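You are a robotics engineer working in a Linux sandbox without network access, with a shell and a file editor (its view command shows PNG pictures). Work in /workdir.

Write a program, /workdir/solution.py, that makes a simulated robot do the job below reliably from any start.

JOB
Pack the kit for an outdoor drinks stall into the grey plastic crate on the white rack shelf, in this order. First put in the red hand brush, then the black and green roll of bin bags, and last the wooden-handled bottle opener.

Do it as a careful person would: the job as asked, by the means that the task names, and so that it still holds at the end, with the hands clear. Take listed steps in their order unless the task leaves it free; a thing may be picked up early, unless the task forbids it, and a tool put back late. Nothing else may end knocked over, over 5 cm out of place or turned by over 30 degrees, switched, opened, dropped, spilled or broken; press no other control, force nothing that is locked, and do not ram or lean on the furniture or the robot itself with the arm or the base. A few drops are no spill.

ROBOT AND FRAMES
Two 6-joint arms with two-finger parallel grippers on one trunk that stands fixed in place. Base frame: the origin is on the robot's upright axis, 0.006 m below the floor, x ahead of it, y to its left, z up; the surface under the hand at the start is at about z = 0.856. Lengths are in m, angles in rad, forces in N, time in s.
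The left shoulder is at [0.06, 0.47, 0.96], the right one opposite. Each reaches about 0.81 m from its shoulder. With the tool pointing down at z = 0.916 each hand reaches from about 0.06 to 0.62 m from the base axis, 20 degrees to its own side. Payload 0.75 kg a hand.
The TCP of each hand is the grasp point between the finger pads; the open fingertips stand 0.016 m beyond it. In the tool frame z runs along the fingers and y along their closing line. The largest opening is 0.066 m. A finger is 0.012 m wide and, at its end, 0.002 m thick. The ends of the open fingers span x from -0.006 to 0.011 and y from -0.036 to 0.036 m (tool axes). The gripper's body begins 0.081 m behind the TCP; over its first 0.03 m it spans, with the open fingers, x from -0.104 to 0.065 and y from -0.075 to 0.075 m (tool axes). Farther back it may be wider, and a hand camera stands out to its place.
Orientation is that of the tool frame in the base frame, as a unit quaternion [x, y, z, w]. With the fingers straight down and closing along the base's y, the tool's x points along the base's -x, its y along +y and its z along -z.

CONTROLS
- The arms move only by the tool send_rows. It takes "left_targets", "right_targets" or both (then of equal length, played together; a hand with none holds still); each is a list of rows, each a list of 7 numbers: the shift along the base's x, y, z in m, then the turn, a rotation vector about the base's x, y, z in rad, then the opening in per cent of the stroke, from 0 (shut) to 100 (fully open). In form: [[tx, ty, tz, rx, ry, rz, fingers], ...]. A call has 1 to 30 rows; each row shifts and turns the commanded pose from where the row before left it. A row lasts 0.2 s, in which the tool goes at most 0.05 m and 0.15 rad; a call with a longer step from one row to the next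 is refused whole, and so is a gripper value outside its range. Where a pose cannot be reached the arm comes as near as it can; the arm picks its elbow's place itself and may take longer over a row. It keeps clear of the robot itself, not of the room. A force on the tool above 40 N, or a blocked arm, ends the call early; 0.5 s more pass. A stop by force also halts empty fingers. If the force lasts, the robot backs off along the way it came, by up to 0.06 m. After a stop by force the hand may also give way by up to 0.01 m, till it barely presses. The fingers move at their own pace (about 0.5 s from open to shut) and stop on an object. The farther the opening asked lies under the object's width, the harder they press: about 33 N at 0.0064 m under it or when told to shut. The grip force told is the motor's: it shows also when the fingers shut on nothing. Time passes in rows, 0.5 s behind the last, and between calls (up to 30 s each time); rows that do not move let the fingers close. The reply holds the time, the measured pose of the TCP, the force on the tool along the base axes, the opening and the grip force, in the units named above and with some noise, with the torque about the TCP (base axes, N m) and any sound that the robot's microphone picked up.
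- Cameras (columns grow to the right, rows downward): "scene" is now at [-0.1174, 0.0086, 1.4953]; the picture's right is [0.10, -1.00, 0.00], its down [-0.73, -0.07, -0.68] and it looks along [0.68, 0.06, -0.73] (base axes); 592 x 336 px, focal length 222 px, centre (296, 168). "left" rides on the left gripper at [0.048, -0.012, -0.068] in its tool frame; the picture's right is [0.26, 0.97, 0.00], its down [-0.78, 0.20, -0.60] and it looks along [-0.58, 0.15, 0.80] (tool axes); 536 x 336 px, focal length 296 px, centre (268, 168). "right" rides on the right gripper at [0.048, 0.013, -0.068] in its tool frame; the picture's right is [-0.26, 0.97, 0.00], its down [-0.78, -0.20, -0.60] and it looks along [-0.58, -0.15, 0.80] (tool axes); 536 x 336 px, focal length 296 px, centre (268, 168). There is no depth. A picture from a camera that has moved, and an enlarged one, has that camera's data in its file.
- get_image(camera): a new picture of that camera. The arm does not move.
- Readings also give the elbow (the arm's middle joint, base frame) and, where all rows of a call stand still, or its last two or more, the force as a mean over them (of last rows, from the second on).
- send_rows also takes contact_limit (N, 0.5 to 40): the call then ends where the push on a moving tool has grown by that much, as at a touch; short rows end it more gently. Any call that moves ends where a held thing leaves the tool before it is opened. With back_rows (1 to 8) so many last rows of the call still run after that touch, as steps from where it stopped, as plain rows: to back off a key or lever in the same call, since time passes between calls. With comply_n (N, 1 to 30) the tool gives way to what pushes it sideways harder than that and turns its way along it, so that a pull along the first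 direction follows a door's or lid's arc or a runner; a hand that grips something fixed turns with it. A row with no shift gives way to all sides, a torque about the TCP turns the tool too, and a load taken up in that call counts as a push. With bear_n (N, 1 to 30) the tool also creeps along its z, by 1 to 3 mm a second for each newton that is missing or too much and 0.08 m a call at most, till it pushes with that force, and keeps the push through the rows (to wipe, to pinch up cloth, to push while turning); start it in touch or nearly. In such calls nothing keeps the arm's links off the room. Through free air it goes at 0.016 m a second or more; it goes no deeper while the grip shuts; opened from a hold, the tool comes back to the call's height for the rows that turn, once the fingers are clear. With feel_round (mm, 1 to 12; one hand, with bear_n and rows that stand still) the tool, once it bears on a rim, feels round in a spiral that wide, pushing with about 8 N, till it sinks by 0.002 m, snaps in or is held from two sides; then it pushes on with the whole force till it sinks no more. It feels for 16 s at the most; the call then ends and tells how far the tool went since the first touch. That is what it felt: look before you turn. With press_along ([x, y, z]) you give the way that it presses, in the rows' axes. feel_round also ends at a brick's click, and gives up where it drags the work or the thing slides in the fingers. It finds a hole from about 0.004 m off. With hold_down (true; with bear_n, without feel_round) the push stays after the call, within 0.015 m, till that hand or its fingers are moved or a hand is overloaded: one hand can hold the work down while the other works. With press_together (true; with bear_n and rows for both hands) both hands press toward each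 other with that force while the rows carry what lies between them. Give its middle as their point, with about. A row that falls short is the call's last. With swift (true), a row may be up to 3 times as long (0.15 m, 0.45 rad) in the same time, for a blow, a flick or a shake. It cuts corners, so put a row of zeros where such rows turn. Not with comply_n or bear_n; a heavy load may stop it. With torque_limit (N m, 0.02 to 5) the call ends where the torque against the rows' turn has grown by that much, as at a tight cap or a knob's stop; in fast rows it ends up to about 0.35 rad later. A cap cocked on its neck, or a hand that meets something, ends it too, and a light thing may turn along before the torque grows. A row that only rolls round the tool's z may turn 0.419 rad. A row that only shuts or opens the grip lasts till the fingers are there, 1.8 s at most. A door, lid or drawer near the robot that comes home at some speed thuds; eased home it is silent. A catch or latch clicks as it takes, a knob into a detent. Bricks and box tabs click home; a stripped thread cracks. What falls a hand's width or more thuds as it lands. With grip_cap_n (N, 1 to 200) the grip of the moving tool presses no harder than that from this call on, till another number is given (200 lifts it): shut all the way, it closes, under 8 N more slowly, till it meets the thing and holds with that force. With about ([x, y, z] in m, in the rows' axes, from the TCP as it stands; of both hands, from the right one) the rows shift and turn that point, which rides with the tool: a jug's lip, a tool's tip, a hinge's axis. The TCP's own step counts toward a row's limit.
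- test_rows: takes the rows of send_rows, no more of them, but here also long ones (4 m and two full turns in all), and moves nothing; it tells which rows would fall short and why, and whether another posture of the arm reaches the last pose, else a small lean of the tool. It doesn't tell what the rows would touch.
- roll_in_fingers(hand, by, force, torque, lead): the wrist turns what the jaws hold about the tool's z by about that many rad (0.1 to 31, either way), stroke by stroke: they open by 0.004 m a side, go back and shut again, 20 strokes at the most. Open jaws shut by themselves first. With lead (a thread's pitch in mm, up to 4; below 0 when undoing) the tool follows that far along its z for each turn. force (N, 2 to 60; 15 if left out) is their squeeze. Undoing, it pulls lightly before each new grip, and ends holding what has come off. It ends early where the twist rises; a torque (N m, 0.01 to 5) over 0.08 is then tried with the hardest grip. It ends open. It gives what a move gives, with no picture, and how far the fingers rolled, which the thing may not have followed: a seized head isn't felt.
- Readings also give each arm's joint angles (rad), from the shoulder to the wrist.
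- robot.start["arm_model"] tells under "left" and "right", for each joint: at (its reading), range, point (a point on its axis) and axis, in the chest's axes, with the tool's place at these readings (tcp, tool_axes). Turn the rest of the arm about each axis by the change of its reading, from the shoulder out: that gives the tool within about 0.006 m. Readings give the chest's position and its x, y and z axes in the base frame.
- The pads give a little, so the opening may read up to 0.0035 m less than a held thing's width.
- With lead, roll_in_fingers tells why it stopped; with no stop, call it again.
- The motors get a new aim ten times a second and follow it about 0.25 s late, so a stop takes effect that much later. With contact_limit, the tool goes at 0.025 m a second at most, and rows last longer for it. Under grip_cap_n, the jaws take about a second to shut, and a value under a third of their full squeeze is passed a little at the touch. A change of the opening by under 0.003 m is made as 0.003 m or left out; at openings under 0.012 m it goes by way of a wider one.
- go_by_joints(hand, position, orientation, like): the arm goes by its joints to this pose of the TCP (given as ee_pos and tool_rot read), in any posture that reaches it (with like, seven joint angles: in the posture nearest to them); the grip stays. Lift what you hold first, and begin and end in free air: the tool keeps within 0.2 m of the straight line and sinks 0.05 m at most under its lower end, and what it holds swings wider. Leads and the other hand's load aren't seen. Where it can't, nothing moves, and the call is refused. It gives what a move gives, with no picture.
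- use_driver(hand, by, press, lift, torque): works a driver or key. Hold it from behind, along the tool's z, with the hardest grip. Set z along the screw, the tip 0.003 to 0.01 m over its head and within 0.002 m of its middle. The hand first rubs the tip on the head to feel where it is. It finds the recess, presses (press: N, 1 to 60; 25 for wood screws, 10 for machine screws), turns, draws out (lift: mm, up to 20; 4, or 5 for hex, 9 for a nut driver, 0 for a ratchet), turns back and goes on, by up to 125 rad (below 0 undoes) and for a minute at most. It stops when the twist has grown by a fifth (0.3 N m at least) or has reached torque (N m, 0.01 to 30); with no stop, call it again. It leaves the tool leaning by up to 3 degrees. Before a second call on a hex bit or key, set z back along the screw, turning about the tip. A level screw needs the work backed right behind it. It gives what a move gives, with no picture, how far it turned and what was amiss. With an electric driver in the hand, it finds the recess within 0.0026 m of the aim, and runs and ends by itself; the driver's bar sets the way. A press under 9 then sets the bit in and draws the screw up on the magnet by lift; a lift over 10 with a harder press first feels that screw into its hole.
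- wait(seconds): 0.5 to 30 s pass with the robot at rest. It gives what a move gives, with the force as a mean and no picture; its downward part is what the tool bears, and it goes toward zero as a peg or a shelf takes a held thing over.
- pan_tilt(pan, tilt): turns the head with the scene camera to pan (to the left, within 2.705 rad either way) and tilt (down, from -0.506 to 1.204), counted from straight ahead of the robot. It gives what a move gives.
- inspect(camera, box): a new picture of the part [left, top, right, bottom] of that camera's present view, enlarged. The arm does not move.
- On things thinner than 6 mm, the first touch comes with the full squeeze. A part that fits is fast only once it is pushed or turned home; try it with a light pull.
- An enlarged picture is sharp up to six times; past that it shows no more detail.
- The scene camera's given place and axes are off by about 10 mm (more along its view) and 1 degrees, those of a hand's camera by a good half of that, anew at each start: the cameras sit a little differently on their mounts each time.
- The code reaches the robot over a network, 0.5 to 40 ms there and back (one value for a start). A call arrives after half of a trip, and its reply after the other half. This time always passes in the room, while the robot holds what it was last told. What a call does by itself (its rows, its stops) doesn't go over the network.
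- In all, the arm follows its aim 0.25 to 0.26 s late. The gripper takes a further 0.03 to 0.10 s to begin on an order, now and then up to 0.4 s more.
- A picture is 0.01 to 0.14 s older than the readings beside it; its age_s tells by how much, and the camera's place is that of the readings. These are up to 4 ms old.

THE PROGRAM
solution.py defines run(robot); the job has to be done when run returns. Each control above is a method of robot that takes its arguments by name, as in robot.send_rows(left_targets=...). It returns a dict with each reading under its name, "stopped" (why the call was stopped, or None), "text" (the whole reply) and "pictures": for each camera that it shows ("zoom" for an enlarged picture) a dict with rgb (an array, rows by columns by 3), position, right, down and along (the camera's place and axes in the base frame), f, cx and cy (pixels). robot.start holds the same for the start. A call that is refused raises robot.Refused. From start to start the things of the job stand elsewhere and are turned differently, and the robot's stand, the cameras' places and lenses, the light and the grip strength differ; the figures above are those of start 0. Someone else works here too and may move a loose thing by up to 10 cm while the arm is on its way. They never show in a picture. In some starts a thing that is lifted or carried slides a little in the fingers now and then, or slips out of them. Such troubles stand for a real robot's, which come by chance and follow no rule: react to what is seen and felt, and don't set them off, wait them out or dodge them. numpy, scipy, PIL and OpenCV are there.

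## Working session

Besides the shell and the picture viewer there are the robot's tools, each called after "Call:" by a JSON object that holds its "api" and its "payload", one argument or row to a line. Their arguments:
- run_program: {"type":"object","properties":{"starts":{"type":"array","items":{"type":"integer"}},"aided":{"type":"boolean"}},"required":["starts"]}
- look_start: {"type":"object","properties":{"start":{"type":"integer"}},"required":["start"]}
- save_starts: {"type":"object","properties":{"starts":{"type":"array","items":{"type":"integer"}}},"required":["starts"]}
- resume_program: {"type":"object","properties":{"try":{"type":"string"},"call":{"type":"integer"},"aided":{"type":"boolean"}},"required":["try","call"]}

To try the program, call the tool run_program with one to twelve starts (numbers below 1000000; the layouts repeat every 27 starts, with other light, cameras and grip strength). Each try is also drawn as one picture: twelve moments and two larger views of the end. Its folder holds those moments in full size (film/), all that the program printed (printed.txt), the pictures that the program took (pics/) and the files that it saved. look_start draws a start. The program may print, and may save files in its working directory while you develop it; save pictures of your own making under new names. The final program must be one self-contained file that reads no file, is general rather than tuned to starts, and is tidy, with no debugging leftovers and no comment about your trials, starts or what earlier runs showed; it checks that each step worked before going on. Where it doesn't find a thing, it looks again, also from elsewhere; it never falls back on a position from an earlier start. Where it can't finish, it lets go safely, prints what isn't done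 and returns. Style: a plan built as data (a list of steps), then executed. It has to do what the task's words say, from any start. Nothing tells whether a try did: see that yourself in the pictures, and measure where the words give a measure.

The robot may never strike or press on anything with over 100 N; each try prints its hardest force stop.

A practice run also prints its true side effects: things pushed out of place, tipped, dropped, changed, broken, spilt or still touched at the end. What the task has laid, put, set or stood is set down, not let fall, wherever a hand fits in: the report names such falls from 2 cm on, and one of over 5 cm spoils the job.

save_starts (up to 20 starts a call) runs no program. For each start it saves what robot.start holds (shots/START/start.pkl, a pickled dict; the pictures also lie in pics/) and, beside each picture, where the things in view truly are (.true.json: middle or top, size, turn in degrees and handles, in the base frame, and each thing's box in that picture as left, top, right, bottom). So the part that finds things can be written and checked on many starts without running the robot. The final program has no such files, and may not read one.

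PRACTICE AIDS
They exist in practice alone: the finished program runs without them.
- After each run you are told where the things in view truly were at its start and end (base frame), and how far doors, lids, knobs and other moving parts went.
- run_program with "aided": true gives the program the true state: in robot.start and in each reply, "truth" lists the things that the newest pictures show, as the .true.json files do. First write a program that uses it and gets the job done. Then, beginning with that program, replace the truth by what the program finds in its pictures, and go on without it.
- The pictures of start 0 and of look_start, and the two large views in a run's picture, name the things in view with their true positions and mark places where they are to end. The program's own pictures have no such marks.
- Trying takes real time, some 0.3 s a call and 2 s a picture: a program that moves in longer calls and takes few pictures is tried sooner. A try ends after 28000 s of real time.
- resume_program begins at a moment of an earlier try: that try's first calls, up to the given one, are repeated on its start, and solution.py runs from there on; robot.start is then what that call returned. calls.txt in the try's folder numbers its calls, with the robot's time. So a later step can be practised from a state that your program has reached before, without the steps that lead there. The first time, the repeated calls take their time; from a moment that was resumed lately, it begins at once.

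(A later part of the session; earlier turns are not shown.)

Call:
{"api": "run_program", "payload": {
  "starts": [0],
  "aided": true
}}

```text
start 0: the program ran to its end; ended at 8 s after 17 calls; force stops 0; side effects: none; picture: runs/004_start0/film.png
truly, at the start (base frame, m): hand brush middle [0.264, 0.177, 0.895], turned -43.0 degrees; order crate middle [0.596, 0.104, 0.941], turned 94.0 degrees; roll of bin bags middle [0.533, -0.225, 0.883], turned 177.0 degrees; bottle opener middle [0.318, -0.023, 0.863], turned 176.0 degrees; right curtain middle [0.516, 0.534, 1.215], slid to 0.6446 (shut 0.0, open 0.806); bean packet middle [0.522, 0.401, 0.916], turned -89.0 degrees; ring pull middle [0.634, -0.59, 1.02], turned to -0.0 degrees (shut 0.0, open 85.0); ring pull middle [0.612, -0.688, 1.02], turned to -0.0 degrees (shut 0.0, open 85.0); wheat beer can middle [0.635, -0.591, 0.94], turned -101.0 degrees; wheat beer can middle [0.613, -0.688, 0.94], turned -109.0 degrees
truly, at the end (base frame, m): hand brush middle [0.264, 0.177, 0.895], turned -43.0 degrees; order crate middle [0.596, 0.104, 0.941], turned 94.0 degrees; roll of bin bags middle [0.533, -0.225, 0.883], turned 177.0 degrees; bottle opener middle [0.318, -0.023, 0.863], turned 176.0 degrees; bean packet middle [0.522, 0.401, 0.916], turned -89.0 degrees; right curtain middle [0.516, 0.534, 1.215], slid to 0.6446 (shut 0.0, open 0.806)
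truly, parts that move: right curtain slides from 0 (shut) to 806 (open) mm: 644.6 at the start, 644.6 to 644.6 on the way, 644.6 at the end; ring pull turns from 0 (shut) to 85 (open) degrees: -0 at the start, -0 to -0 on the way, -0 at the end; ring pull turns from 0 (shut) to 85 (open) degrees: -0 at the start, -0 to -0 on the way, -0 at the end
ft_joint angles: [0.887, 0.161, 0.0, 1.04, -0.002, 1.958, 0.887]
left_elbow: [0.1272, 0.387, 1.247]
right_ee_pos: [0.2992, -0.1691, 1.1568]
right_tool_rot: [-0.68, 0.733, 0.002, -0.003]
right_force: [-11.2, -15.3, -16.2]
right_wrist_torque: [0.34, -0.18, -0.01]
right_width: 0.0659
right_grasp_force: 0.0
right_joint angles: [0.897, 0.159, 0.0, 1.038, 0.005, 1.951, -0.599]
right_elbow: [0.126, -0.3869, 1.2469]
left joints allow a turn about the tool's z of: [3.84, -2.094]
right joints allow a turn about the tool's z of: [3.665, -2.443]
chest position: [0.0001, 0.0001, 0.96]
chest axes: [[1.0, 0.0, 0.0], [0.0, 1.0, 0.0], [0.0, 0.0, 1.0]]
head pan, tilt: [0.0, 0.798] []
t: 5.4
left_ee_pos: [0.3026, 0.1732, 1.1557]
left_tool_rot: [-0.001, 1.0, 0.007, -0.004]
left_force: [-10.2, 16.0, -15.1]
left_mean force: [-10.95, 14.8, -15.58]
left_wrist_torque: [-0.23, -0.3, 0.0]
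left_width: 0.0659
left_grasp_force: 0.1
left_joint angles: [0.887, 0.162, 0.0, 1.037, -0.002, 1.958, 0.887]
left_elbow: [0.128, 0.387, 1.247]
right_ee_pos: [0.2994, -0.1687, 1.1564]
right_tool_rot: [-0.681, 0.732, 0.002, -0.003]
right_force: [-11.6, -15.7, -16.3]
right_mean force: [-11.79, -15.55, -16.54]
right_wrist_torque: [0.4, -0.17, -0.01]
right_width: 0.0659
right_grasp_force: 0.1
right_joint angles: [0.897, 0.161, 0.0, 1.037, 0.005, 1.951, -0.6]
right_elbow: [0.1271, -0.3871, 1.2471]
chest position: [0.0001, 0.0001, 0.96]
chest axes: [[1.0, 0.0, 0.0], [0.0, 1.0, 0.0], [0.0, 0.0, 1.0]]
head pan, tilt: [0.0, 0.798]
[{'name': 'hand brush', 'centre': [0.264, 0.177, 0.895], 'size': [0.284, 0.036, 0.078], 'yaw': -43.0, 'tilt': 0, 'foot_top_z': [0.856, 0.934], 'handles': [[0.202, 0.235, 0.919]]}, {'name': 'order crate', 'centre': [0.596, 0.104, 0.941], 'size': [0.4, 0.3, 0.17], 'yaw': 94.0, 'tilt': 0, 'foot_top_z': [0.856, 1.026], 'handles': [[0.608, -0.091, 1.011], [0.584, 0.298, 1.011]]}, {'name': 'roll of bin bags', 'centre': [0.533, -0.225, 0.883], 'size': [0.19, 0.05, 0.053], 'yaw': 177.0, 'tilt': 2, 'foot_top_z': [0.855, 0.91]}, {'name': 'bottle opener', 'centre': [0.318, -0.023, 0.863], 'size': [0.136, 0.042, 0.014], 'yaw': 176.0, 'tilt': 0, 'foot_top_z': [0.856, 0.87]}, {'name': 'bean packet', 'centre': [0.522, 0.401, 0.916], 'size': [0.1, 0.029, 0.135], 'yaw': -89.0, 'tilt': 0, 'foot_top_z': [0.849, 0.984]}, {'name': 'right curtain', 'centre': [0.516, 0.534, 1.215], 'handles': [[0.452, 0.533, 1.286]], 'moves': 'slides', 'axis': [1.0, 0.01, 0.0], 'now': 0.6446, 'shut_open': [0.0, 0.806]}]
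```

```bash
cd /workdir; cut -c1-700 runs/004_start0/printed.txt | grep -v -E '^(left_|right_|chest|head)' | head -30; ls runs/004_start0 runs/004_start0/pics; cat runs/004_start0/calls.txt | cut -c1-200
```

```text
dict_keys(['stopped', 'text', 't', 'left_ee_pos', 'left_tool_rot', 'left_force', 'left_wrist_torque', 'left_width', 'left_grasp_force', 'left_joint angles', 'left_elbow', 'right_ee_pos', 'right_tool_rot', 'right_force', 'right_wrist_torque', 'right_width', 'right_grasp_force', 'right_joint angles', 'right_elbow', 'chest position', 'chest axes', 'head pan, tilt', 'truth', 'pictures', 'arm_model'])
[{'name': 'hand brush', 'centre': [0.264, 0.177, 0.895], 'size': [0.284, 0.036, 0.078], 'yaw': -43.0, 'tilt': 0, 'foot_top_z': [0.856, 0.934], 'handles': [[0.202, 0.235, 0.919]]}, {'name': 'order crate', 'centre': [0.596, 0.104, 0.941], 'size': [0.4, 0.3, 0.17], 'yaw': 94.0, 'tilt': 0, 'foot_top_z': [0.856, 1.026], 'handles': [[0.608, -0.091, 1.011], [0.584, 0.298, 1.011]]}, {'name': 'roll of bin bags', 'centre': [0.533, -0.225, 0.883], 'size': [0.19, 0.05, 0.053], 'yaw': 177.0, 'tilt': 2, 'foot_top_z': [0.855, 0.91]}, {'name': 'bottle opener', 'centre': [0.318, -0.023, 0.863], 'size': [0.136, 0.042, 0.014], 'yaw': 176.0, 'tilt': 0, 'foot_top_z': [0.856, 0.87]}, {'name': 'right curtain', 'ce
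dict_keys(['stopped', 'text', 't', 'left_ee_pos', 'left_tool_rot', 'left_force', 'left_wrist_torque', 'left_width', 'left_grasp_force', 'left_joint angles', 'left_elbow', 'right_ee_pos', 'right_tool_rot', 'right_force', 'right_wrist_torque', 'right_width', 'right_grasp_force', 'right_joint angles', 'right_elbow', 'chest position', 'chest axes', 'head pan, tilt', 'truth', 'pictures']) t: 1.1
dict_keys(['stopped', 'text', 'taken', 'truth', 'pictures']) taken
{'position': array([-0.1157,  0.    ,  1.4972]), 'right': array([-2.e-04, -1.e+00,  0.e+00]), 'down': array([-7.160e-01,  1.000e-04, -6.981e-01]), 'along': array([ 6.981e-01, -1.000e-04, -7.160e-01]), 'f': 1132.2, 'cx': 586.2, 'cy': -71.3, 'age_s': 0.039, 'rgb': (336, 592, 3)} None
{'position': array([-0.1157,  0.    ,  1.4972]), 'right': array([-2.e-04, -1.e+00,  0.e+00]), 'down': array([-7.160e-01,  1.000e-04, -6.981e-01]), 'along': array([ 6.981e-01, -1.000e-04, -7.160e-01]), 'f': 778.4, 'cx': 387.0, 'cy': 276.5, 'age_s': 0.026, 'rgb': (336, 592, 3)} None
{'position': array([-0.1157,  0.    ,  1.4972]), 'right': array([-2.e-04, -1.e+00,  0.e+00]), 'down': array([-7.160e-01,  1.000e-04, -6.981e-01]), 'along': array([ 6.981e-01, -1.000e-04, -7.160e-01]), 'f': 1383.8, 'cx': -52.4, 'cy': 224.0, 'age_s': 0.046, 'rgb': (336, 592, 3)} None
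{'position': array([-0.1157,  0.    ,  1.4972]), 'right': array([-2.e-04, -1.e+00,  0.e+00]), 'down': array([-7.160e-01,  1.000e-04, -6.981e-01]), 'along': array([ 6.981e-01, -1.000e-04, -7.160e-01]), 'f': 1383.8, 'cx': 258.7, 'cy': -68.4, 'age_s': 0.033, 'rgb': (336, 592, 3)} None
{'position': array([-0.1157,  0.    ,  1.4972]), 'right': array([-2.e-04, -1.e+00,  0.e+00]), 'down': array([-7.160e-01,  1.000e-04, -6.981e-01]), 'along': array([ 6.981e-01, -1.000e-04, -7.160e-01]), 'f': 298.9, 'cx': 290.6, 'cy': 158.6, 'age_s': 0.053, 'rgb': (336, 592, 3)}
{'position': array([-0.1157,  0.    ,  1.4972]), 'right': array([-2.e-04, -1.e+00,  0.e+00]), 'down': array([-7.160e-01,  1.000e-04, -6.981e-01]), 'along': array([ 6.981e-01, -1.000e-04, -7.160e-01]), 'f': 222.4, 'cx': 296.0, 'cy': 168.0, 'age_s': 0.04, 'rgb': (336, 592, 3)}
{'stopped': None, 'text': 'left hand would fall short: row 1, 2 (row 1: joint 5 at its end (1 is at the shoulder); short by 0.168 m and 0.0 rad; no clear posture reaches the last pose from here; it does with the tool turned by [-0.367, -0.367, 0.0] rad about the base axes)', 'left hand would fall short': 'row 1, 2 (row 1: joint 5 at its end (1 is at the shoulder); short by 0.168 m and 0.0 rad; no clear posture reaches the last pose from here; it does with the tool turned by [-0.367, -0.367, 0.0] rad about the base axes)', 'truth': [{'name': 'hand brush', 'centre': [0.264, 0.177, 0.895], 'size': [0.284, 0.036, 0.078], 'yaw': -43.0, 'tilt': 0, 'foot_top_z': [0.856, 0.934], 'handles': [[0.202, 
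dict_keys(['stopped', 'text', 't', 'left_ee_pos', 'left_tool_rot', 'left_force', 'left_wrist_torque', 'left_width', 'left_grasp_force', 'left_joint angles', 'left_elbow', 'right_ee_pos', 'right_tool_rot', 'right_force', 'right_wrist_torque', 'right_width', 'right_grasp_force', 'right_joint angles', 'right_elbow', "left joints allow a turn about the tool's z of", "right joints allow a turn about the tool's z of", 'chest position', 'chest axes', 'head pan, tilt', 'truth', 'pictures']) t: 3.9
left joints allow a turn about the tool's z of: [3.84, -2.094]
right joints allow a turn about the tool's z of: [3.665, -2.443]
t: 5.4
[{'name': 'hand brush', 'centre': [0.264, 0.177, 0.895], 'size': [0.284, 0.036, 0.078], 'yaw': -43.0, 'tilt': 0, 'foot_top_z': [0.856, 0.934], 'handles': [[0.202, 0.235, 0.919]]}, {'name': 'order crate', 'centre': [0.596, 0.104, 0.941], 'size': [0.4, 0.3, 0.17], 'yaw': 94.0, 'tilt': 0, 'foot_top_z': [0.856, 1.026], 'handles': [[0.608, -0.091, 1.011], [0.584, 0.298, 1.011]]}, {'name': 'roll of bin bags', 'centre': [0.533, -0.225, 0.883], 'size': [0.19, 0.05, 0.053], 'yaw': 177.0, 'tilt': 2, 'foot_top_z': [0.855, 0.91]}, {'name': 'bottle opener', 'centre': [0.318, -0.023, 0.863], 'size': [0.136, 0.042, 0.014], 'yaw': 176.0, 'tilt': 0, 'foot_top_z': [0.856, 0.87]}, {'name': 'bean packet', 'cent
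runs/004_start0:
calls.txt
film
film.png
pics
printed.txt
solution.py

runs/004_start0/pics:
000_left.json
000_left.png
000_right.json
000_right.png
000_scene.json
000_scene.png
002_scene.json
002_scene.png
003_zoom.json
003_zoom.png
004_zoom.json
004_zoom.png
005_zoom.json
005_zoom.png
006_zoom.json
006_zoom.png
007_zoom.json
007_zoom.png
008_zoom.json
008_zoom.png
012_left.json
012_left.png
013_right.json
013_right.png
016_zoom.json
016_zoom.png
018_scene.json
018_scene.png
1 1.1 s pan_tilt
2 1.1 s get_image
3 1.1 s inspect
4 1.1 s inspect
5 1.1 s inspect
6 1.2 s inspect
7 1.2 s inspect
8 1.2 s inspect
9 1.2 s test_rows
10 3.9 s send_rows
11 5.4 s wait
12 5.4 s get_image
13 5.4 s get_image
14 6.6 s pan_tilt
15 6.7 s inspect
16 7.9 s pan_tilt
17 7.9 s get_image
```

View /workdir/runs/004_start0/film.png

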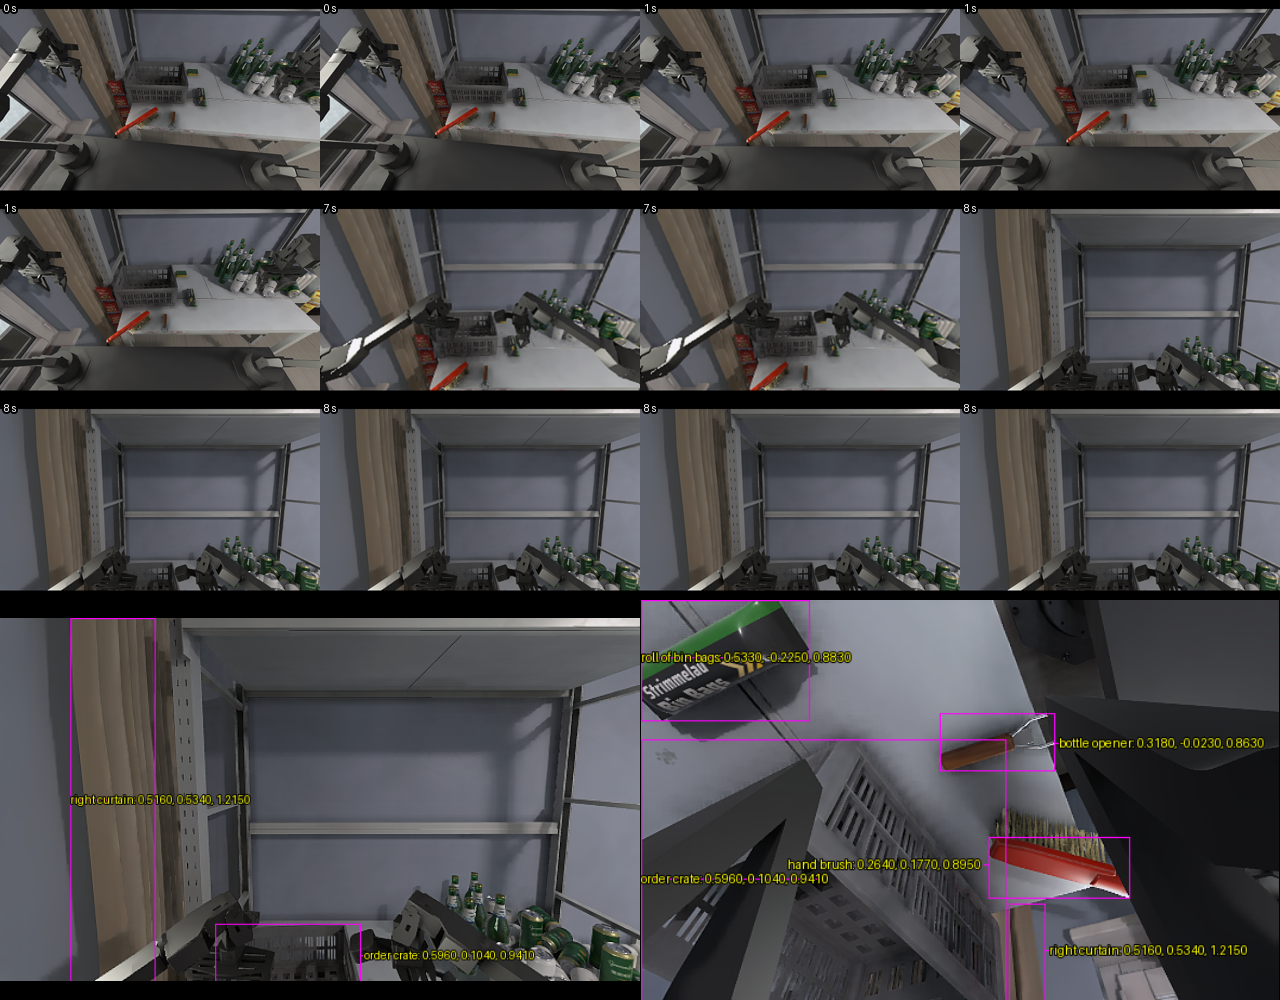

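```bash
cd /workdir; cat > dev/mont.py <<'E'
import sys
from PIL import Image
def mont(files,out,cols=2,scale=1.0):
    ims=[Image.open(f) if isinstance(f,str) else Image.fromarray(f) for f in files]
    w=int(max(i.width for i in ims)*scale); h=int(max(i.height for i in ims)*scale)
    rows=(len(ims)+cols-1)//cols
    im=Image.new('RGB',(w*cols,h*rows))
    for k,i in enumerate(ims):
        im.paste(i.resize((int(i.width*scale),int(i.height*scale)),Image.LANCZOS),(w*(k%cols),h*(k//cols)))
    im.save(out)
if __name__=='__main__':
    mont(sys.argv[4:],sys.argv[1],int(sys.argv[2]),float(sys.argv[3]))
E
cd runs/004_start0/pics; python3 /workdir/dev/mont.py /workdir/pics/a.png 3 1 003_zoom.png 004_zoom.png 005_zoom.png 006_zoom.png 016_zoom.png 012_left.png
```

```text
(no output)
```

View /workdir/pics/a.png

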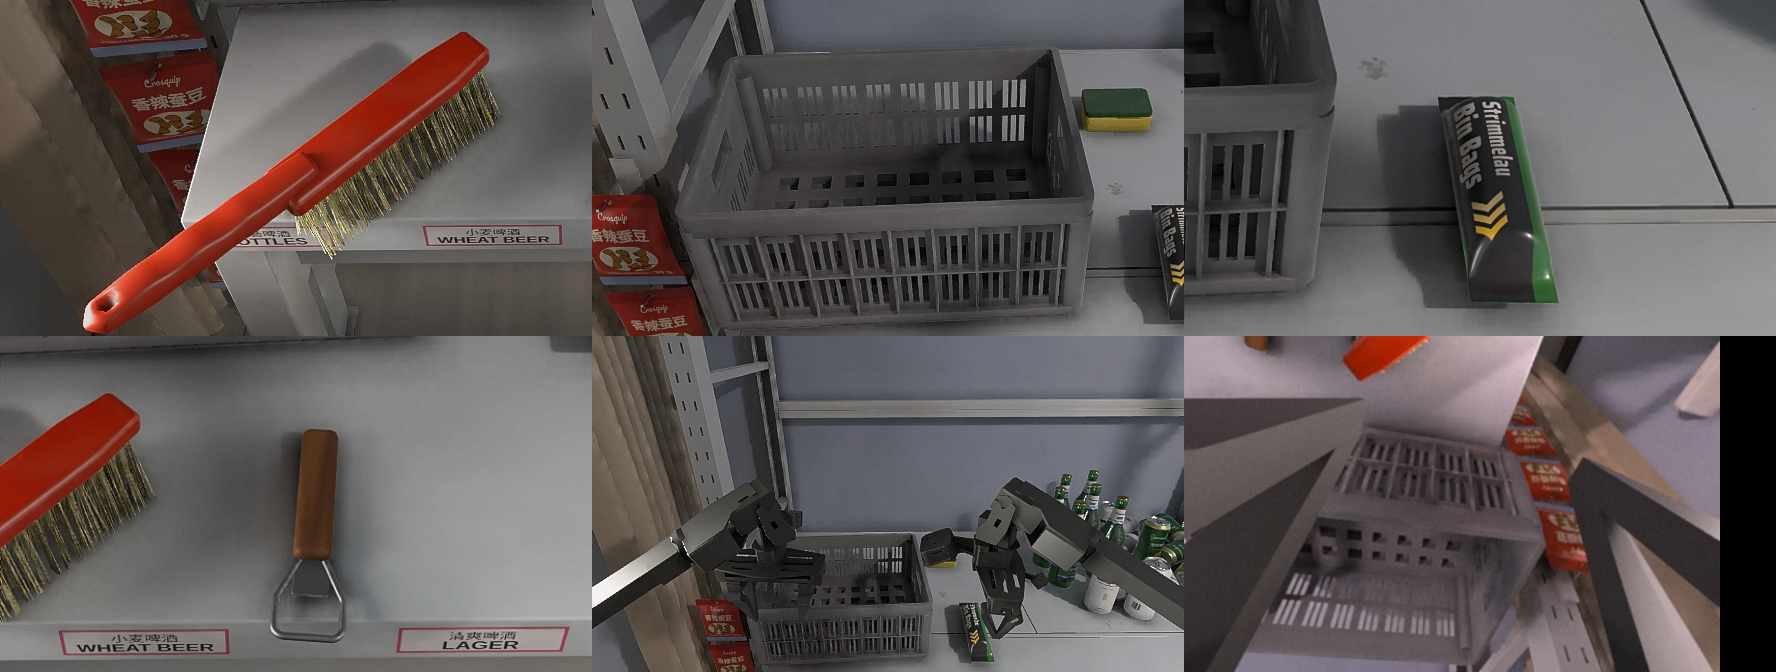

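```bash
cd /workdir; cat > dev/lib0.py <<'E'
import numpy as np, pickle
from scipy.spatial.transform import Rotation as Rot
np.set_printoptions(precision=4,suppress=True,linewidth=200)
DOWN=np.diag([-1.,1,-1])
def rz(a): return Rot.from_rotvec([0,0,a]).as_matrix()
def rv(v): return Rot.from_rotvec(v).as_matrix()
class Arm:
    def __init__(s,robot,h):
        s.robot,s.h=robot,h; s.r=robot.start
        s.p=s.pos(); s.R=s.rot(); s.g=100
    def pos(s): return np.array(s.r[s.h+'_ee_pos'])
    def rot(s): return Rot.from_quat(s.r[s.h+'_tool_rot']).as_matrix()
    def move(s,p=None,R=None,g=None,step=0.03,hold=1,tag='',**kw):
        p=s.p if p is None else np.array(p,float); R=s.R if R is None else R
        if g is not None: s.g=g
        d=p-s.p; w=Rot.from_matrix(R@s.R.T).as_rotvec()
        n=int(max(1,np.ceil(np.linalg.norm(d)/step),np.ceil(np.linalg.norm(w)/0.12)))
        rows=[[*(d/n),*(w/n),s.g]]*n+[[0]*6+[s.g]]*hold
        for i in range(0,len(rows),30):
            s.r=s.robot.send_rows(**{s.h+'_targets':[[float(x) for x in r] for r in rows[i:i+30]]},**kw)
        s.p,s.R=p,R
        s.show(tag); return s.r
    def show(s,tag=''):
        print(tag,s.h[0],'t',s.r['t'],'cmd',s.p,'err',np.round((s.pos()-s.p)*1000,1),np.round(np.degrees(Rot.from_matrix(s.rot()@s.R.T).as_rotvec()),1),'F',s.r[s.h+'_force'],'w',s.r[s.h+'_width'],s.r[s.h+'_grasp_force'],s.r['stopped'] or '')
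def px(P,p):
    d=np.array(p)-P['position']; z=d@P['along']
    return np.stack([P['cx']+P['f']*(d@P['right'])/z, P['cy']+P['f']*(d@P['down'])/z],-1)
def zoom(robot,P,p,half):
    u,v=px(P,p); w=half*P['f']/((np.array(p)-P['position'])@P['along'])
    r=robot.inspect(camera='scene',box=[int(u-w),int(v-w*0.567),int(u+w),int(v+w*0.567)])
    return r
def truth(r,n):
    for t in r['truth']:
        if t['name']==n: return t
E
cat dev/lib0.py > solution.py; cat >> solution.py <<'E'
def run(robot):
    L,R=Arm(robot,'left'),Arm(robot,'right')
    robot.pan_tilt(pan=-0.2,tilt=0.7)
    P=robot.get_image(camera='scene')['pictures']['scene']
    log=[]
    p=np.array([0.30,-0.12,1.10])
    v=p-P['position']; v/=np.linalg.norm(v)
    z=np.cross([0,0,1],v); z/=np.linalg.norm(z)
    R.move(p+[0,-0.1,0.05],rz(0.9)@DOWN)
    p=p+0.08*z
    for x,g in ((v,100),(v,0),(np.cross(z,v),100)):
        Rm=np.stack([x,np.cross(z,x),z],1)
        R.move(p,Rm,g,hold=4)
        r=zoom(robot,P,p-0.13*z,0.22); log.append((R.r,r))
        log.append((R.r,robot.get_image(camera='right')))
    R.move([0.3,-0.3,1.15],rz(0.9)@DOWN)
    T=truth(robot.start,'bottle opener')
    c=np.array(T['centre']); a=np.radians(T['yaw']); tz=T['foot_top_z'][0]
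    c[:2]-=0.02*np.array([np.cos(a),np.sin(a)])
    R.move([c[0],c[1],tz+0.12],rz(a-np.pi)@DOWN,100,hold=3)
    for h in (0.12,0.07,0.04):
        R.move([c[0],c[1],tz+h],hold=3)
        log.append((R.r,zoom(robot,P,R.p,0.2))); log.append((R.r,robot.get_image(camera='right')))
    for h in np.arange(0.034,-0.004,-0.004):
        R.move([c[0],c[1],tz+h],hold=2,tag='%.3f'%h)
    R.move([c[0],c[1],tz+0.02],hold=2)
    R.move(g=0,hold=4)
    log.append((R.r,zoom(robot,P,R.p,0.2))); log.append((R.r,robot.get_image(camera='right')))
    def rel():
        r=zoom(robot,P,R.p,0.3); T=truth(r,'bottle opener'); log.append((R.r,r))
        if T: print('   rel',1000*R.rot().T@(np.array(T['centre'])-R.pos()),T['yaw'],T['tilt'],np.degrees(np.arctan2(R.rot()[1,0],R.rot()[0,0])),np.degrees(np.arccos(-R.rot()[2,2])))
    rel()
    R0=R.R
    R.move(R.p+[0,0,0.05]); rel()
    R.move(R.p+[0,0,0.2]); rel()
    R.move([0.3,-0.3,1.1]); rel()
    R.move([0.3,-0.3,1.0],rz(1.5)@R0); rel()
    R.move([0.3,-0.3,1.0],rz(-1.5)@R0); rel()
    R.move([0.35,-0.2,1.12],rz(0.8)@R0); rel()
    R.move([0.5,-0.03,1.12],rz(0.8)@rv([0,-0.75,0])@R0); rel()
    R.move([0.5,-0.03,1.12],rz(0.8)@rv([0,-0.75,0])@rz(1.57)@R0); rel()
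    pickle.dump(log,open('log.pkl','wb'))
E
```

```text
(no output)
```

Call:
{"api": "run_program", "payload": {
  "starts": [0],
  "aided": true
}}

```text
start 0: the program ran to its end; ended at 64 s after 54 calls; force stops 0; side effects: order crate is still touched; opener was dropped, not set down; bottle opener was let fall 6 cm into its place; picture: runs/005_start0/film.png
truly, at the start (base frame, m): hand brush middle [0.264, 0.177, 0.895], turned -43.0 degrees; order crate middle [0.596, 0.104, 0.941], turned 94.0 degrees; roll of bin bags middle [0.533, -0.225, 0.883], turned 177.0 degrees; bottle opener middle [0.318, -0.023, 0.863], turned 176.0 degrees; right curtain middle [0.516, 0.534, 1.215], slid to 0.6446 (shut 0.0, open 0.806); bean packet middle [0.522, 0.401, 0.916], turned -89.0 degrees; ring pull middle [0.634, -0.59, 1.02], turned to -0.0 degrees (shut 0.0, open 85.0); ring pull middle [0.612, -0.688, 1.02], turned to -0.0 degrees (shut 0.0, open 85.0); wheat beer can middle [0.635, -0.591, 0.94], turned -101.0 degrees; wheat beer can middle [0.613, -0.688, 0.94], turned -109.0 degrees
truly, at the end (base frame, m): hand brush middle [0.264, 0.177, 0.895], turned -43.0 degrees; order crate middle [0.634, 0.132, 0.941], turned 99.0 degrees; roll of bin bags middle [0.533, -0.225, 0.883], turned 177.0 degrees; bottle opener middle [0.312, -0.048, 0.863], turned 174.0 degrees; right curtain middle [0.516, 0.534, 1.215], slid to 0.6446 (shut 0.0, open 0.806); bean packet middle [0.522, 0.401, 0.916], turned -89.0 degrees; sponge middle [0.849, -0.186, 0.872]
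truly, parts that move: right curtain slides from 0 (shut) to 806 (open) mm: 644.6 at the start, 644.6 to 644.6 on the way, 644.6 at the end; ring pull turns from 0 (shut) to 85 (open) degrees: -0 at the start, -0 to -0 on the way, -0 at the end; ring pull turns from 0 (shut) to 85 (open) degrees: -0 at the start, -0 to -0 on the way, -0 at the end; ring pull turns from 0 (shut) to 85 (open) degrees: -0 at the start, -0 to -0 on the way, -0 at the end
   6.9] [ 1.6  7.4 -5. ] F [2.4, 5.4, 5.8] w 0.0659 0.1 
0.010 r t 32.6 cmd [ 0.338  -0.0244  0.866 ] err [ -2.3 -16.5   9.5] [ 1.9  7.5 -4.8] F [-0.9, -0.3, 7.2] w 0.0659 0.2 
0.006 r t 33.7 cmd [ 0.338  -0.0244  0.862 ] err [ -2.  -16.1  13.3] [ 2.   7.4 -4.6] F [0.4, 0.1, 12.8] w 0.0648 0.0 
0.002 r t 34.9 cmd [ 0.338  -0.0244  0.858 ] err [ -2.  -15.5  17.4] [ 2.1  7.4 -4.6] F [3.3, 4.0, 19.7] w 0.0648 0.1 
-0.002 r t 36.0 cmd [ 0.338  -0.0244  0.854 ] err [ -1.7 -15.   21.5] [ 2.4  7.1 -4.8] F [6.0, 6.6, 24.4] w 0.0659 0.6 
 r t 37.1 cmd [ 0.338  -0.0244  0.876 ] err [ -3.9 -19.1   1.6] [ 1.2  8.  -4.8] F [-13.2, -17.8, -2.1] w 0.0659 0.0 
 r t 39.0 cmd [ 0.338  -0.0244  0.876 ] err [ -3.1 -18.7   2. ] [ 1.4  8.  -4.8] F [-9.2, -13.5, 0.2] w 0.02 32.6 
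   rel [19.1108  1.6732 17.8829] 168.0 0 171.18703192763385 8.105742473840346
 r t 40.2 cmd [ 0.338  -0.0244  0.926 ] err [ -4.1 -18.5 -17.9] [-0.4  9.2 -5. ] F [-4.3, -5.2, -9.1] w 0.02 33.1 
   rel [18.7565  1.9894 18.2501] 167.0 2 170.91373615282484 9.200398571141047
 r t 41.8 cmd [ 0.338  -0.0244  1.126 ] err [  -0.6  -12.9 -120.6] [ 0.4  8.4 -5.2] F [12.0, 18.9, 7.7] w 0.0 25.6 stopped in row 4 (right hand): the held thing left the tool; the commanded pose is now the measured one
   rel [  2.4102 -13.2268 144.4183] 174.0 180 170.75616613550875 8.374399906394158
 r t 44.5 cmd [ 0.3 -0.3  1.1] err [  -1.4  -11.7 -115. ] [ 0.9  8.9 -5. ] F [13.8, 8.4, 2.7] w 0.0 25.9 
   rel [  8.5928 262.8384 124.2714] 174.0 180 171.01616736363428 8.964602678886246
 r t 47.8 cmd [ 0.3 -0.3  1. ] err [  -1.6  -14.1 -105.5] [-7.5  2.6 -5.2] F [1.5, 1.0, 7.0] w 0.0 25.8 
   rel [-264.0217   47.5837   -3.8404] 174.0 180 -103.1945653969838 7.968154597198457
 r t 53.6 cmd [ 0.3 -0.3  1. ] err [  -2.   -15.3 -114.1] [ 6.9  0.1 -5. ] F [14.2, 5.8, -3.2] w 0.0 25.9 
   rel [262.8394  -8.8638  54.8325] 174.0 180 85.02623343929041 6.8888306438205005
 r t 58.3 cmd [ 0.35 -0.2   1.12] err [  -2.8  -15.9 -111.7] [-4.8  7.  -5.4] F [-12.4, -11.8, -6.5] w 0.0 25.5 
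   rel [-92.227  154.1469 135.1831] 174.0 180 -143.47535261374625 8.486794290763505
 r t 60.7 cmd [ 0.5  -0.03  1.12] err [  -7.   -18.3 -114.4] [-3.3  9.8 -2.4] F [-19.0, -15.8, -3.4] w 0.0 25.6 
   rel [201.4212  98.4     53.3179] 174.0 180 -144.682479788644 33.90989206897665
 r t 64.2 cmd [ 0.5  -0.03  1.12] err [  -0.9  -13.4 -135.6] [-4.8  1.8 -8.8] F [15.9, 19.1, 2.1] w 0.0 26.3 
   rel [-100.3683  199.2061   -2.943 ] 174.0 180 -56.07953784734612 38.456494022146266
```

```bash
cd /workdir; head -18 runs/005_start0/printed.txt | cut -c1-330; ls runs/005_start0; cat > dev/g.py <<'E'
import sys; sys.path.insert(0,'dev')
from lib0 import *; from mont import mont; import cv2
log=pickle.load(open('runs/005_start0/log.pkl','rb'))
ims=[]
for k,(r,q) in enumerate(log[:14]):
    P=list(q['pictures'].values())[0]; im=P['rgb'].copy()
    im=(255*(im/255.)**0.7).astype(np.uint8)
    p=np.array(r['right_ee_pos']); R=Rot.from_quat(r['right_tool_rot']).as_matrix()
    w=r['right_width']/2
    for t in ([0,w,0.016],[0,-w,0.016],[0,0,0]):
        u=px(P,p+R@t); cv2.circle(im,(int(u[0]),int(u[1])),2,(255,0,255),-1)
    ims.append(im)
mont([ims[i] for i in (0,2,4,3,8,10,9,11,13)],'pics/a.png',3)
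E
python3 dev/g.py
```

```text
 r t 3.8 cmd [ 0.3  -0.22  1.15] err [-0.1  0.6 -3. ] [-0.   0.1 -0.2] F [-9.7, -12.2, -13.8] w 0.0659 0.1 
 r t 7.4 cmd [ 0.319  -0.0423  1.1   ] err [ -2.3 -16.8   7.7] [-5.4  6.2 -4.2] F [-0.7, 0.4, 6.9] w 0.0659 0.0 
 r t 9.4 cmd [ 0.319  -0.0423  1.1   ] err [ -2.1 -16.8   7.3] [-5.4  6.1 -4.1] F [0.6, 2.4, 4.7] w 0.0 25.8 
 r t 13.6 cmd [ 0.319  -0.0423  1.1   ] err [ -3.2 -18.    1.3] [-4.   6.3  6.4] F [-10.1, -7.1, -0.7] w 0.0659 0.0 
 r t 17.1 cmd [ 0.3  -0.3   1.15] err [ -4.2 -18.5   4.9] [-5.1  6.7 -5. ] F [-11.1, -7.7, -13.2] w 0.0659 0.1 
 r t 20.5 cmd [ 0.338  -0.0244  0.976 ] err [ -3.3 -19.7   2. ] [ 1.2  7.9 -4.8] F [-13.2, -21.5, -5.5] w 0.0659 0.0 
 r t 21.8 cmd [ 0.338  -0.0244  0.976 ] err [ -3.3 -19.7   2. ] [ 1.2  7.9 -4.8] F [-14.8, -22.0, -5.1] w 0.0659 0.1 
 r t 23.4 cmd [ 0.338  -0.0244  0.926 ] err [ -2.  -15.9   9.4] [ 2.   7.3 -5.3] F [3.3, 6.0, 11.1] w 0.0659 0.1 
 r t 24.7 cmd [ 0.338  -0.0244  0.896 ] err [ -2.7 -16.    7.2] [ 1.8  7.5 -4.7] F [2.8, 4.1, 6.7] w 0.0659 0.1 
0.034 r t 25.9 cmd [ 0.338  -0.0244  0.89  ] err [ -1.9 -15.7   7.5] [ 1.8  7.5 -4.8] F [2.5, 5.1, 6.6] w 0.0659 0.0 
0.030 r t 27.0 cmd [ 0.338  -0.0244  0.886 ] err [ -1.6 -14.9   6.9] [ 1.8  7.5 -4.8] F [2.3, 3.9, 6.8] w 0.0659 0.0 
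0.026 r t 28.1 cmd [ 0.338  -0.0244  0.882 ] err [ -2.  -15.5   6.6] [ 1.8  7.5 -5. ] F [2.9, 4.5, 6.6] w 0.0659 0.1 
0.022 r t 29.2 cmd [ 0.338  -0.0244  0.878 ] err [ -2.3 -16.1   6. ] [ 1.6  7.5 -5. ] F [2.6, 5.2, 6.1] w 0.0659 0.1 
0.018 r t 30.4 cmd [ 0.338  -0.0244  0.874 ] err [ -2.7 -16.6   5.8] [ 1.5  7.4 -5. ] F [2.7, 5.8, 6.0] w 0.0659 0.1 
0.014 r t 31.5 cmd [ 0.338  -0.0244  0.87  ] err [ -3.2 -16.9   6.9] [ 1.6  7.4 -5. ] F [2.4, 5.4, 5.8] w 0.0659 0.1 
0.010 r t 32.6 cmd [ 0.338  -0.0244  0.866 ] err [ -2.3 -16.5   9.5] [ 1.9  7.5 -4.8] F [-0.9, -0.3, 7.2] w 0.0659 0.2 
0.006 r t 33.7 cmd [ 0.338  -0.0244  0.862 ] err [ -2.  -16.1  13.3] [ 2.   7.4 -4.6] F [0.4, 0.1, 12.8] w 0.0648 0.0 
0.002 r t 34.9 cmd [ 0.338  -0.0244  0.858 ] err [ -2.  -15.5  17.4] [ 2.1  7.4 -4.6] F [3.3, 4.0, 19.7] w 0.0648 0.1 
calls.txt
film
film.png
log.pkl
pics
printed.txt
solution.py
```

View /workdir/pics/a.png

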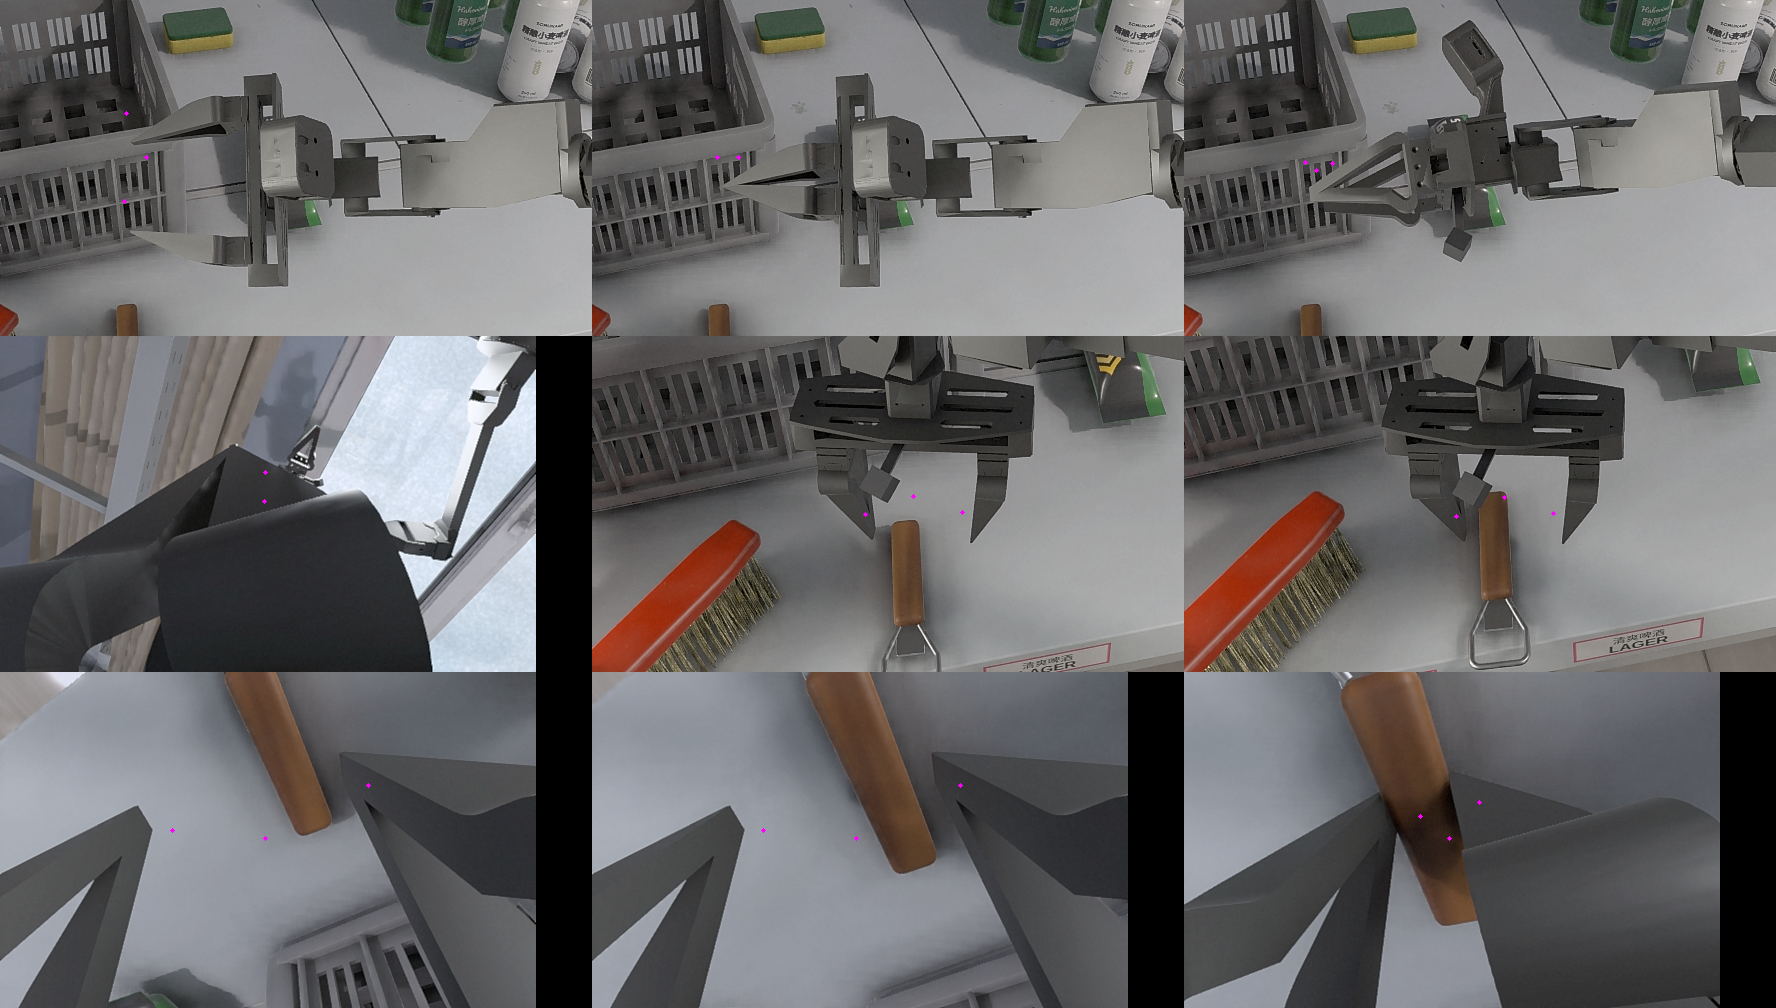

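```bash
cd /workdir; cat dev/lib0.py > solution.py; cat >> solution.py <<'E'
def head(P,a,b):
    # camera data at head angles b, from those at a (rotation only)
    Q=rz(b[0])@rv([0,b[1]-a[1],0])@rz(-a[0])
    return dict(P,right=Q@P['right'],down=Q@P['down'],along=Q@P['along'])
def zbox(robot,P,pts):
    u=px(P,np.array(pts)); lo=np.clip(u.min(0),0,[592,336]); hi=np.clip(u.max(0),0,[592,336])
    return robot.inspect(camera='scene',box=[int(lo[0]),int(lo[1]),int(hi[0]),int(hi[1])])
def run(robot):
    L,R=Arm(robot,'left'),Arm(robot,'right')
    D={'start':robot.start}
    L.move([0.25,0.42,1.16],DOWN); R.move([0.25,-0.5,1.16],DOWN)
    P0=robot.start['pictures']['scene']; a0=robot.start['head pan, tilt']
    reg=[[0.3,0.4,0.85],[0.3,-0.6,0.85],[0.85,0.4,1.05],[0.85,-0.6,1.05]]
    D['cal']=[]
    for a in ((0.55,0.8),(0,0.4),(-0.7,0.8),(0,1.15),(0,0.8)):
        r=robot.pan_tilt(pan=a[0],tilt=a[1])
        P=head(P0,a0,a)
        D['cal'].append((r['head pan, tilt'],zbox(robot,P,reg)['pictures']['zoom']))
    r=zbox(robot,P,[[0.17,0.42,0.9],[0.2,-0.58,0.85],[0.9,0.4,1.05]]); D['over']=r['pictures']['zoom']; D['truth']=r['truth']
    for n,h in (('order crate',0.36),('hand brush',0.22),('roll of bin bags',0.18),('bottle opener',0.16)):
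        D[n]=zoom(robot,P,truth(r,n)['centre'],h)['pictures']['zoom']
    pickle.dump(D,open('log.pkl','wb'))
E
```

```text
(no output)
```

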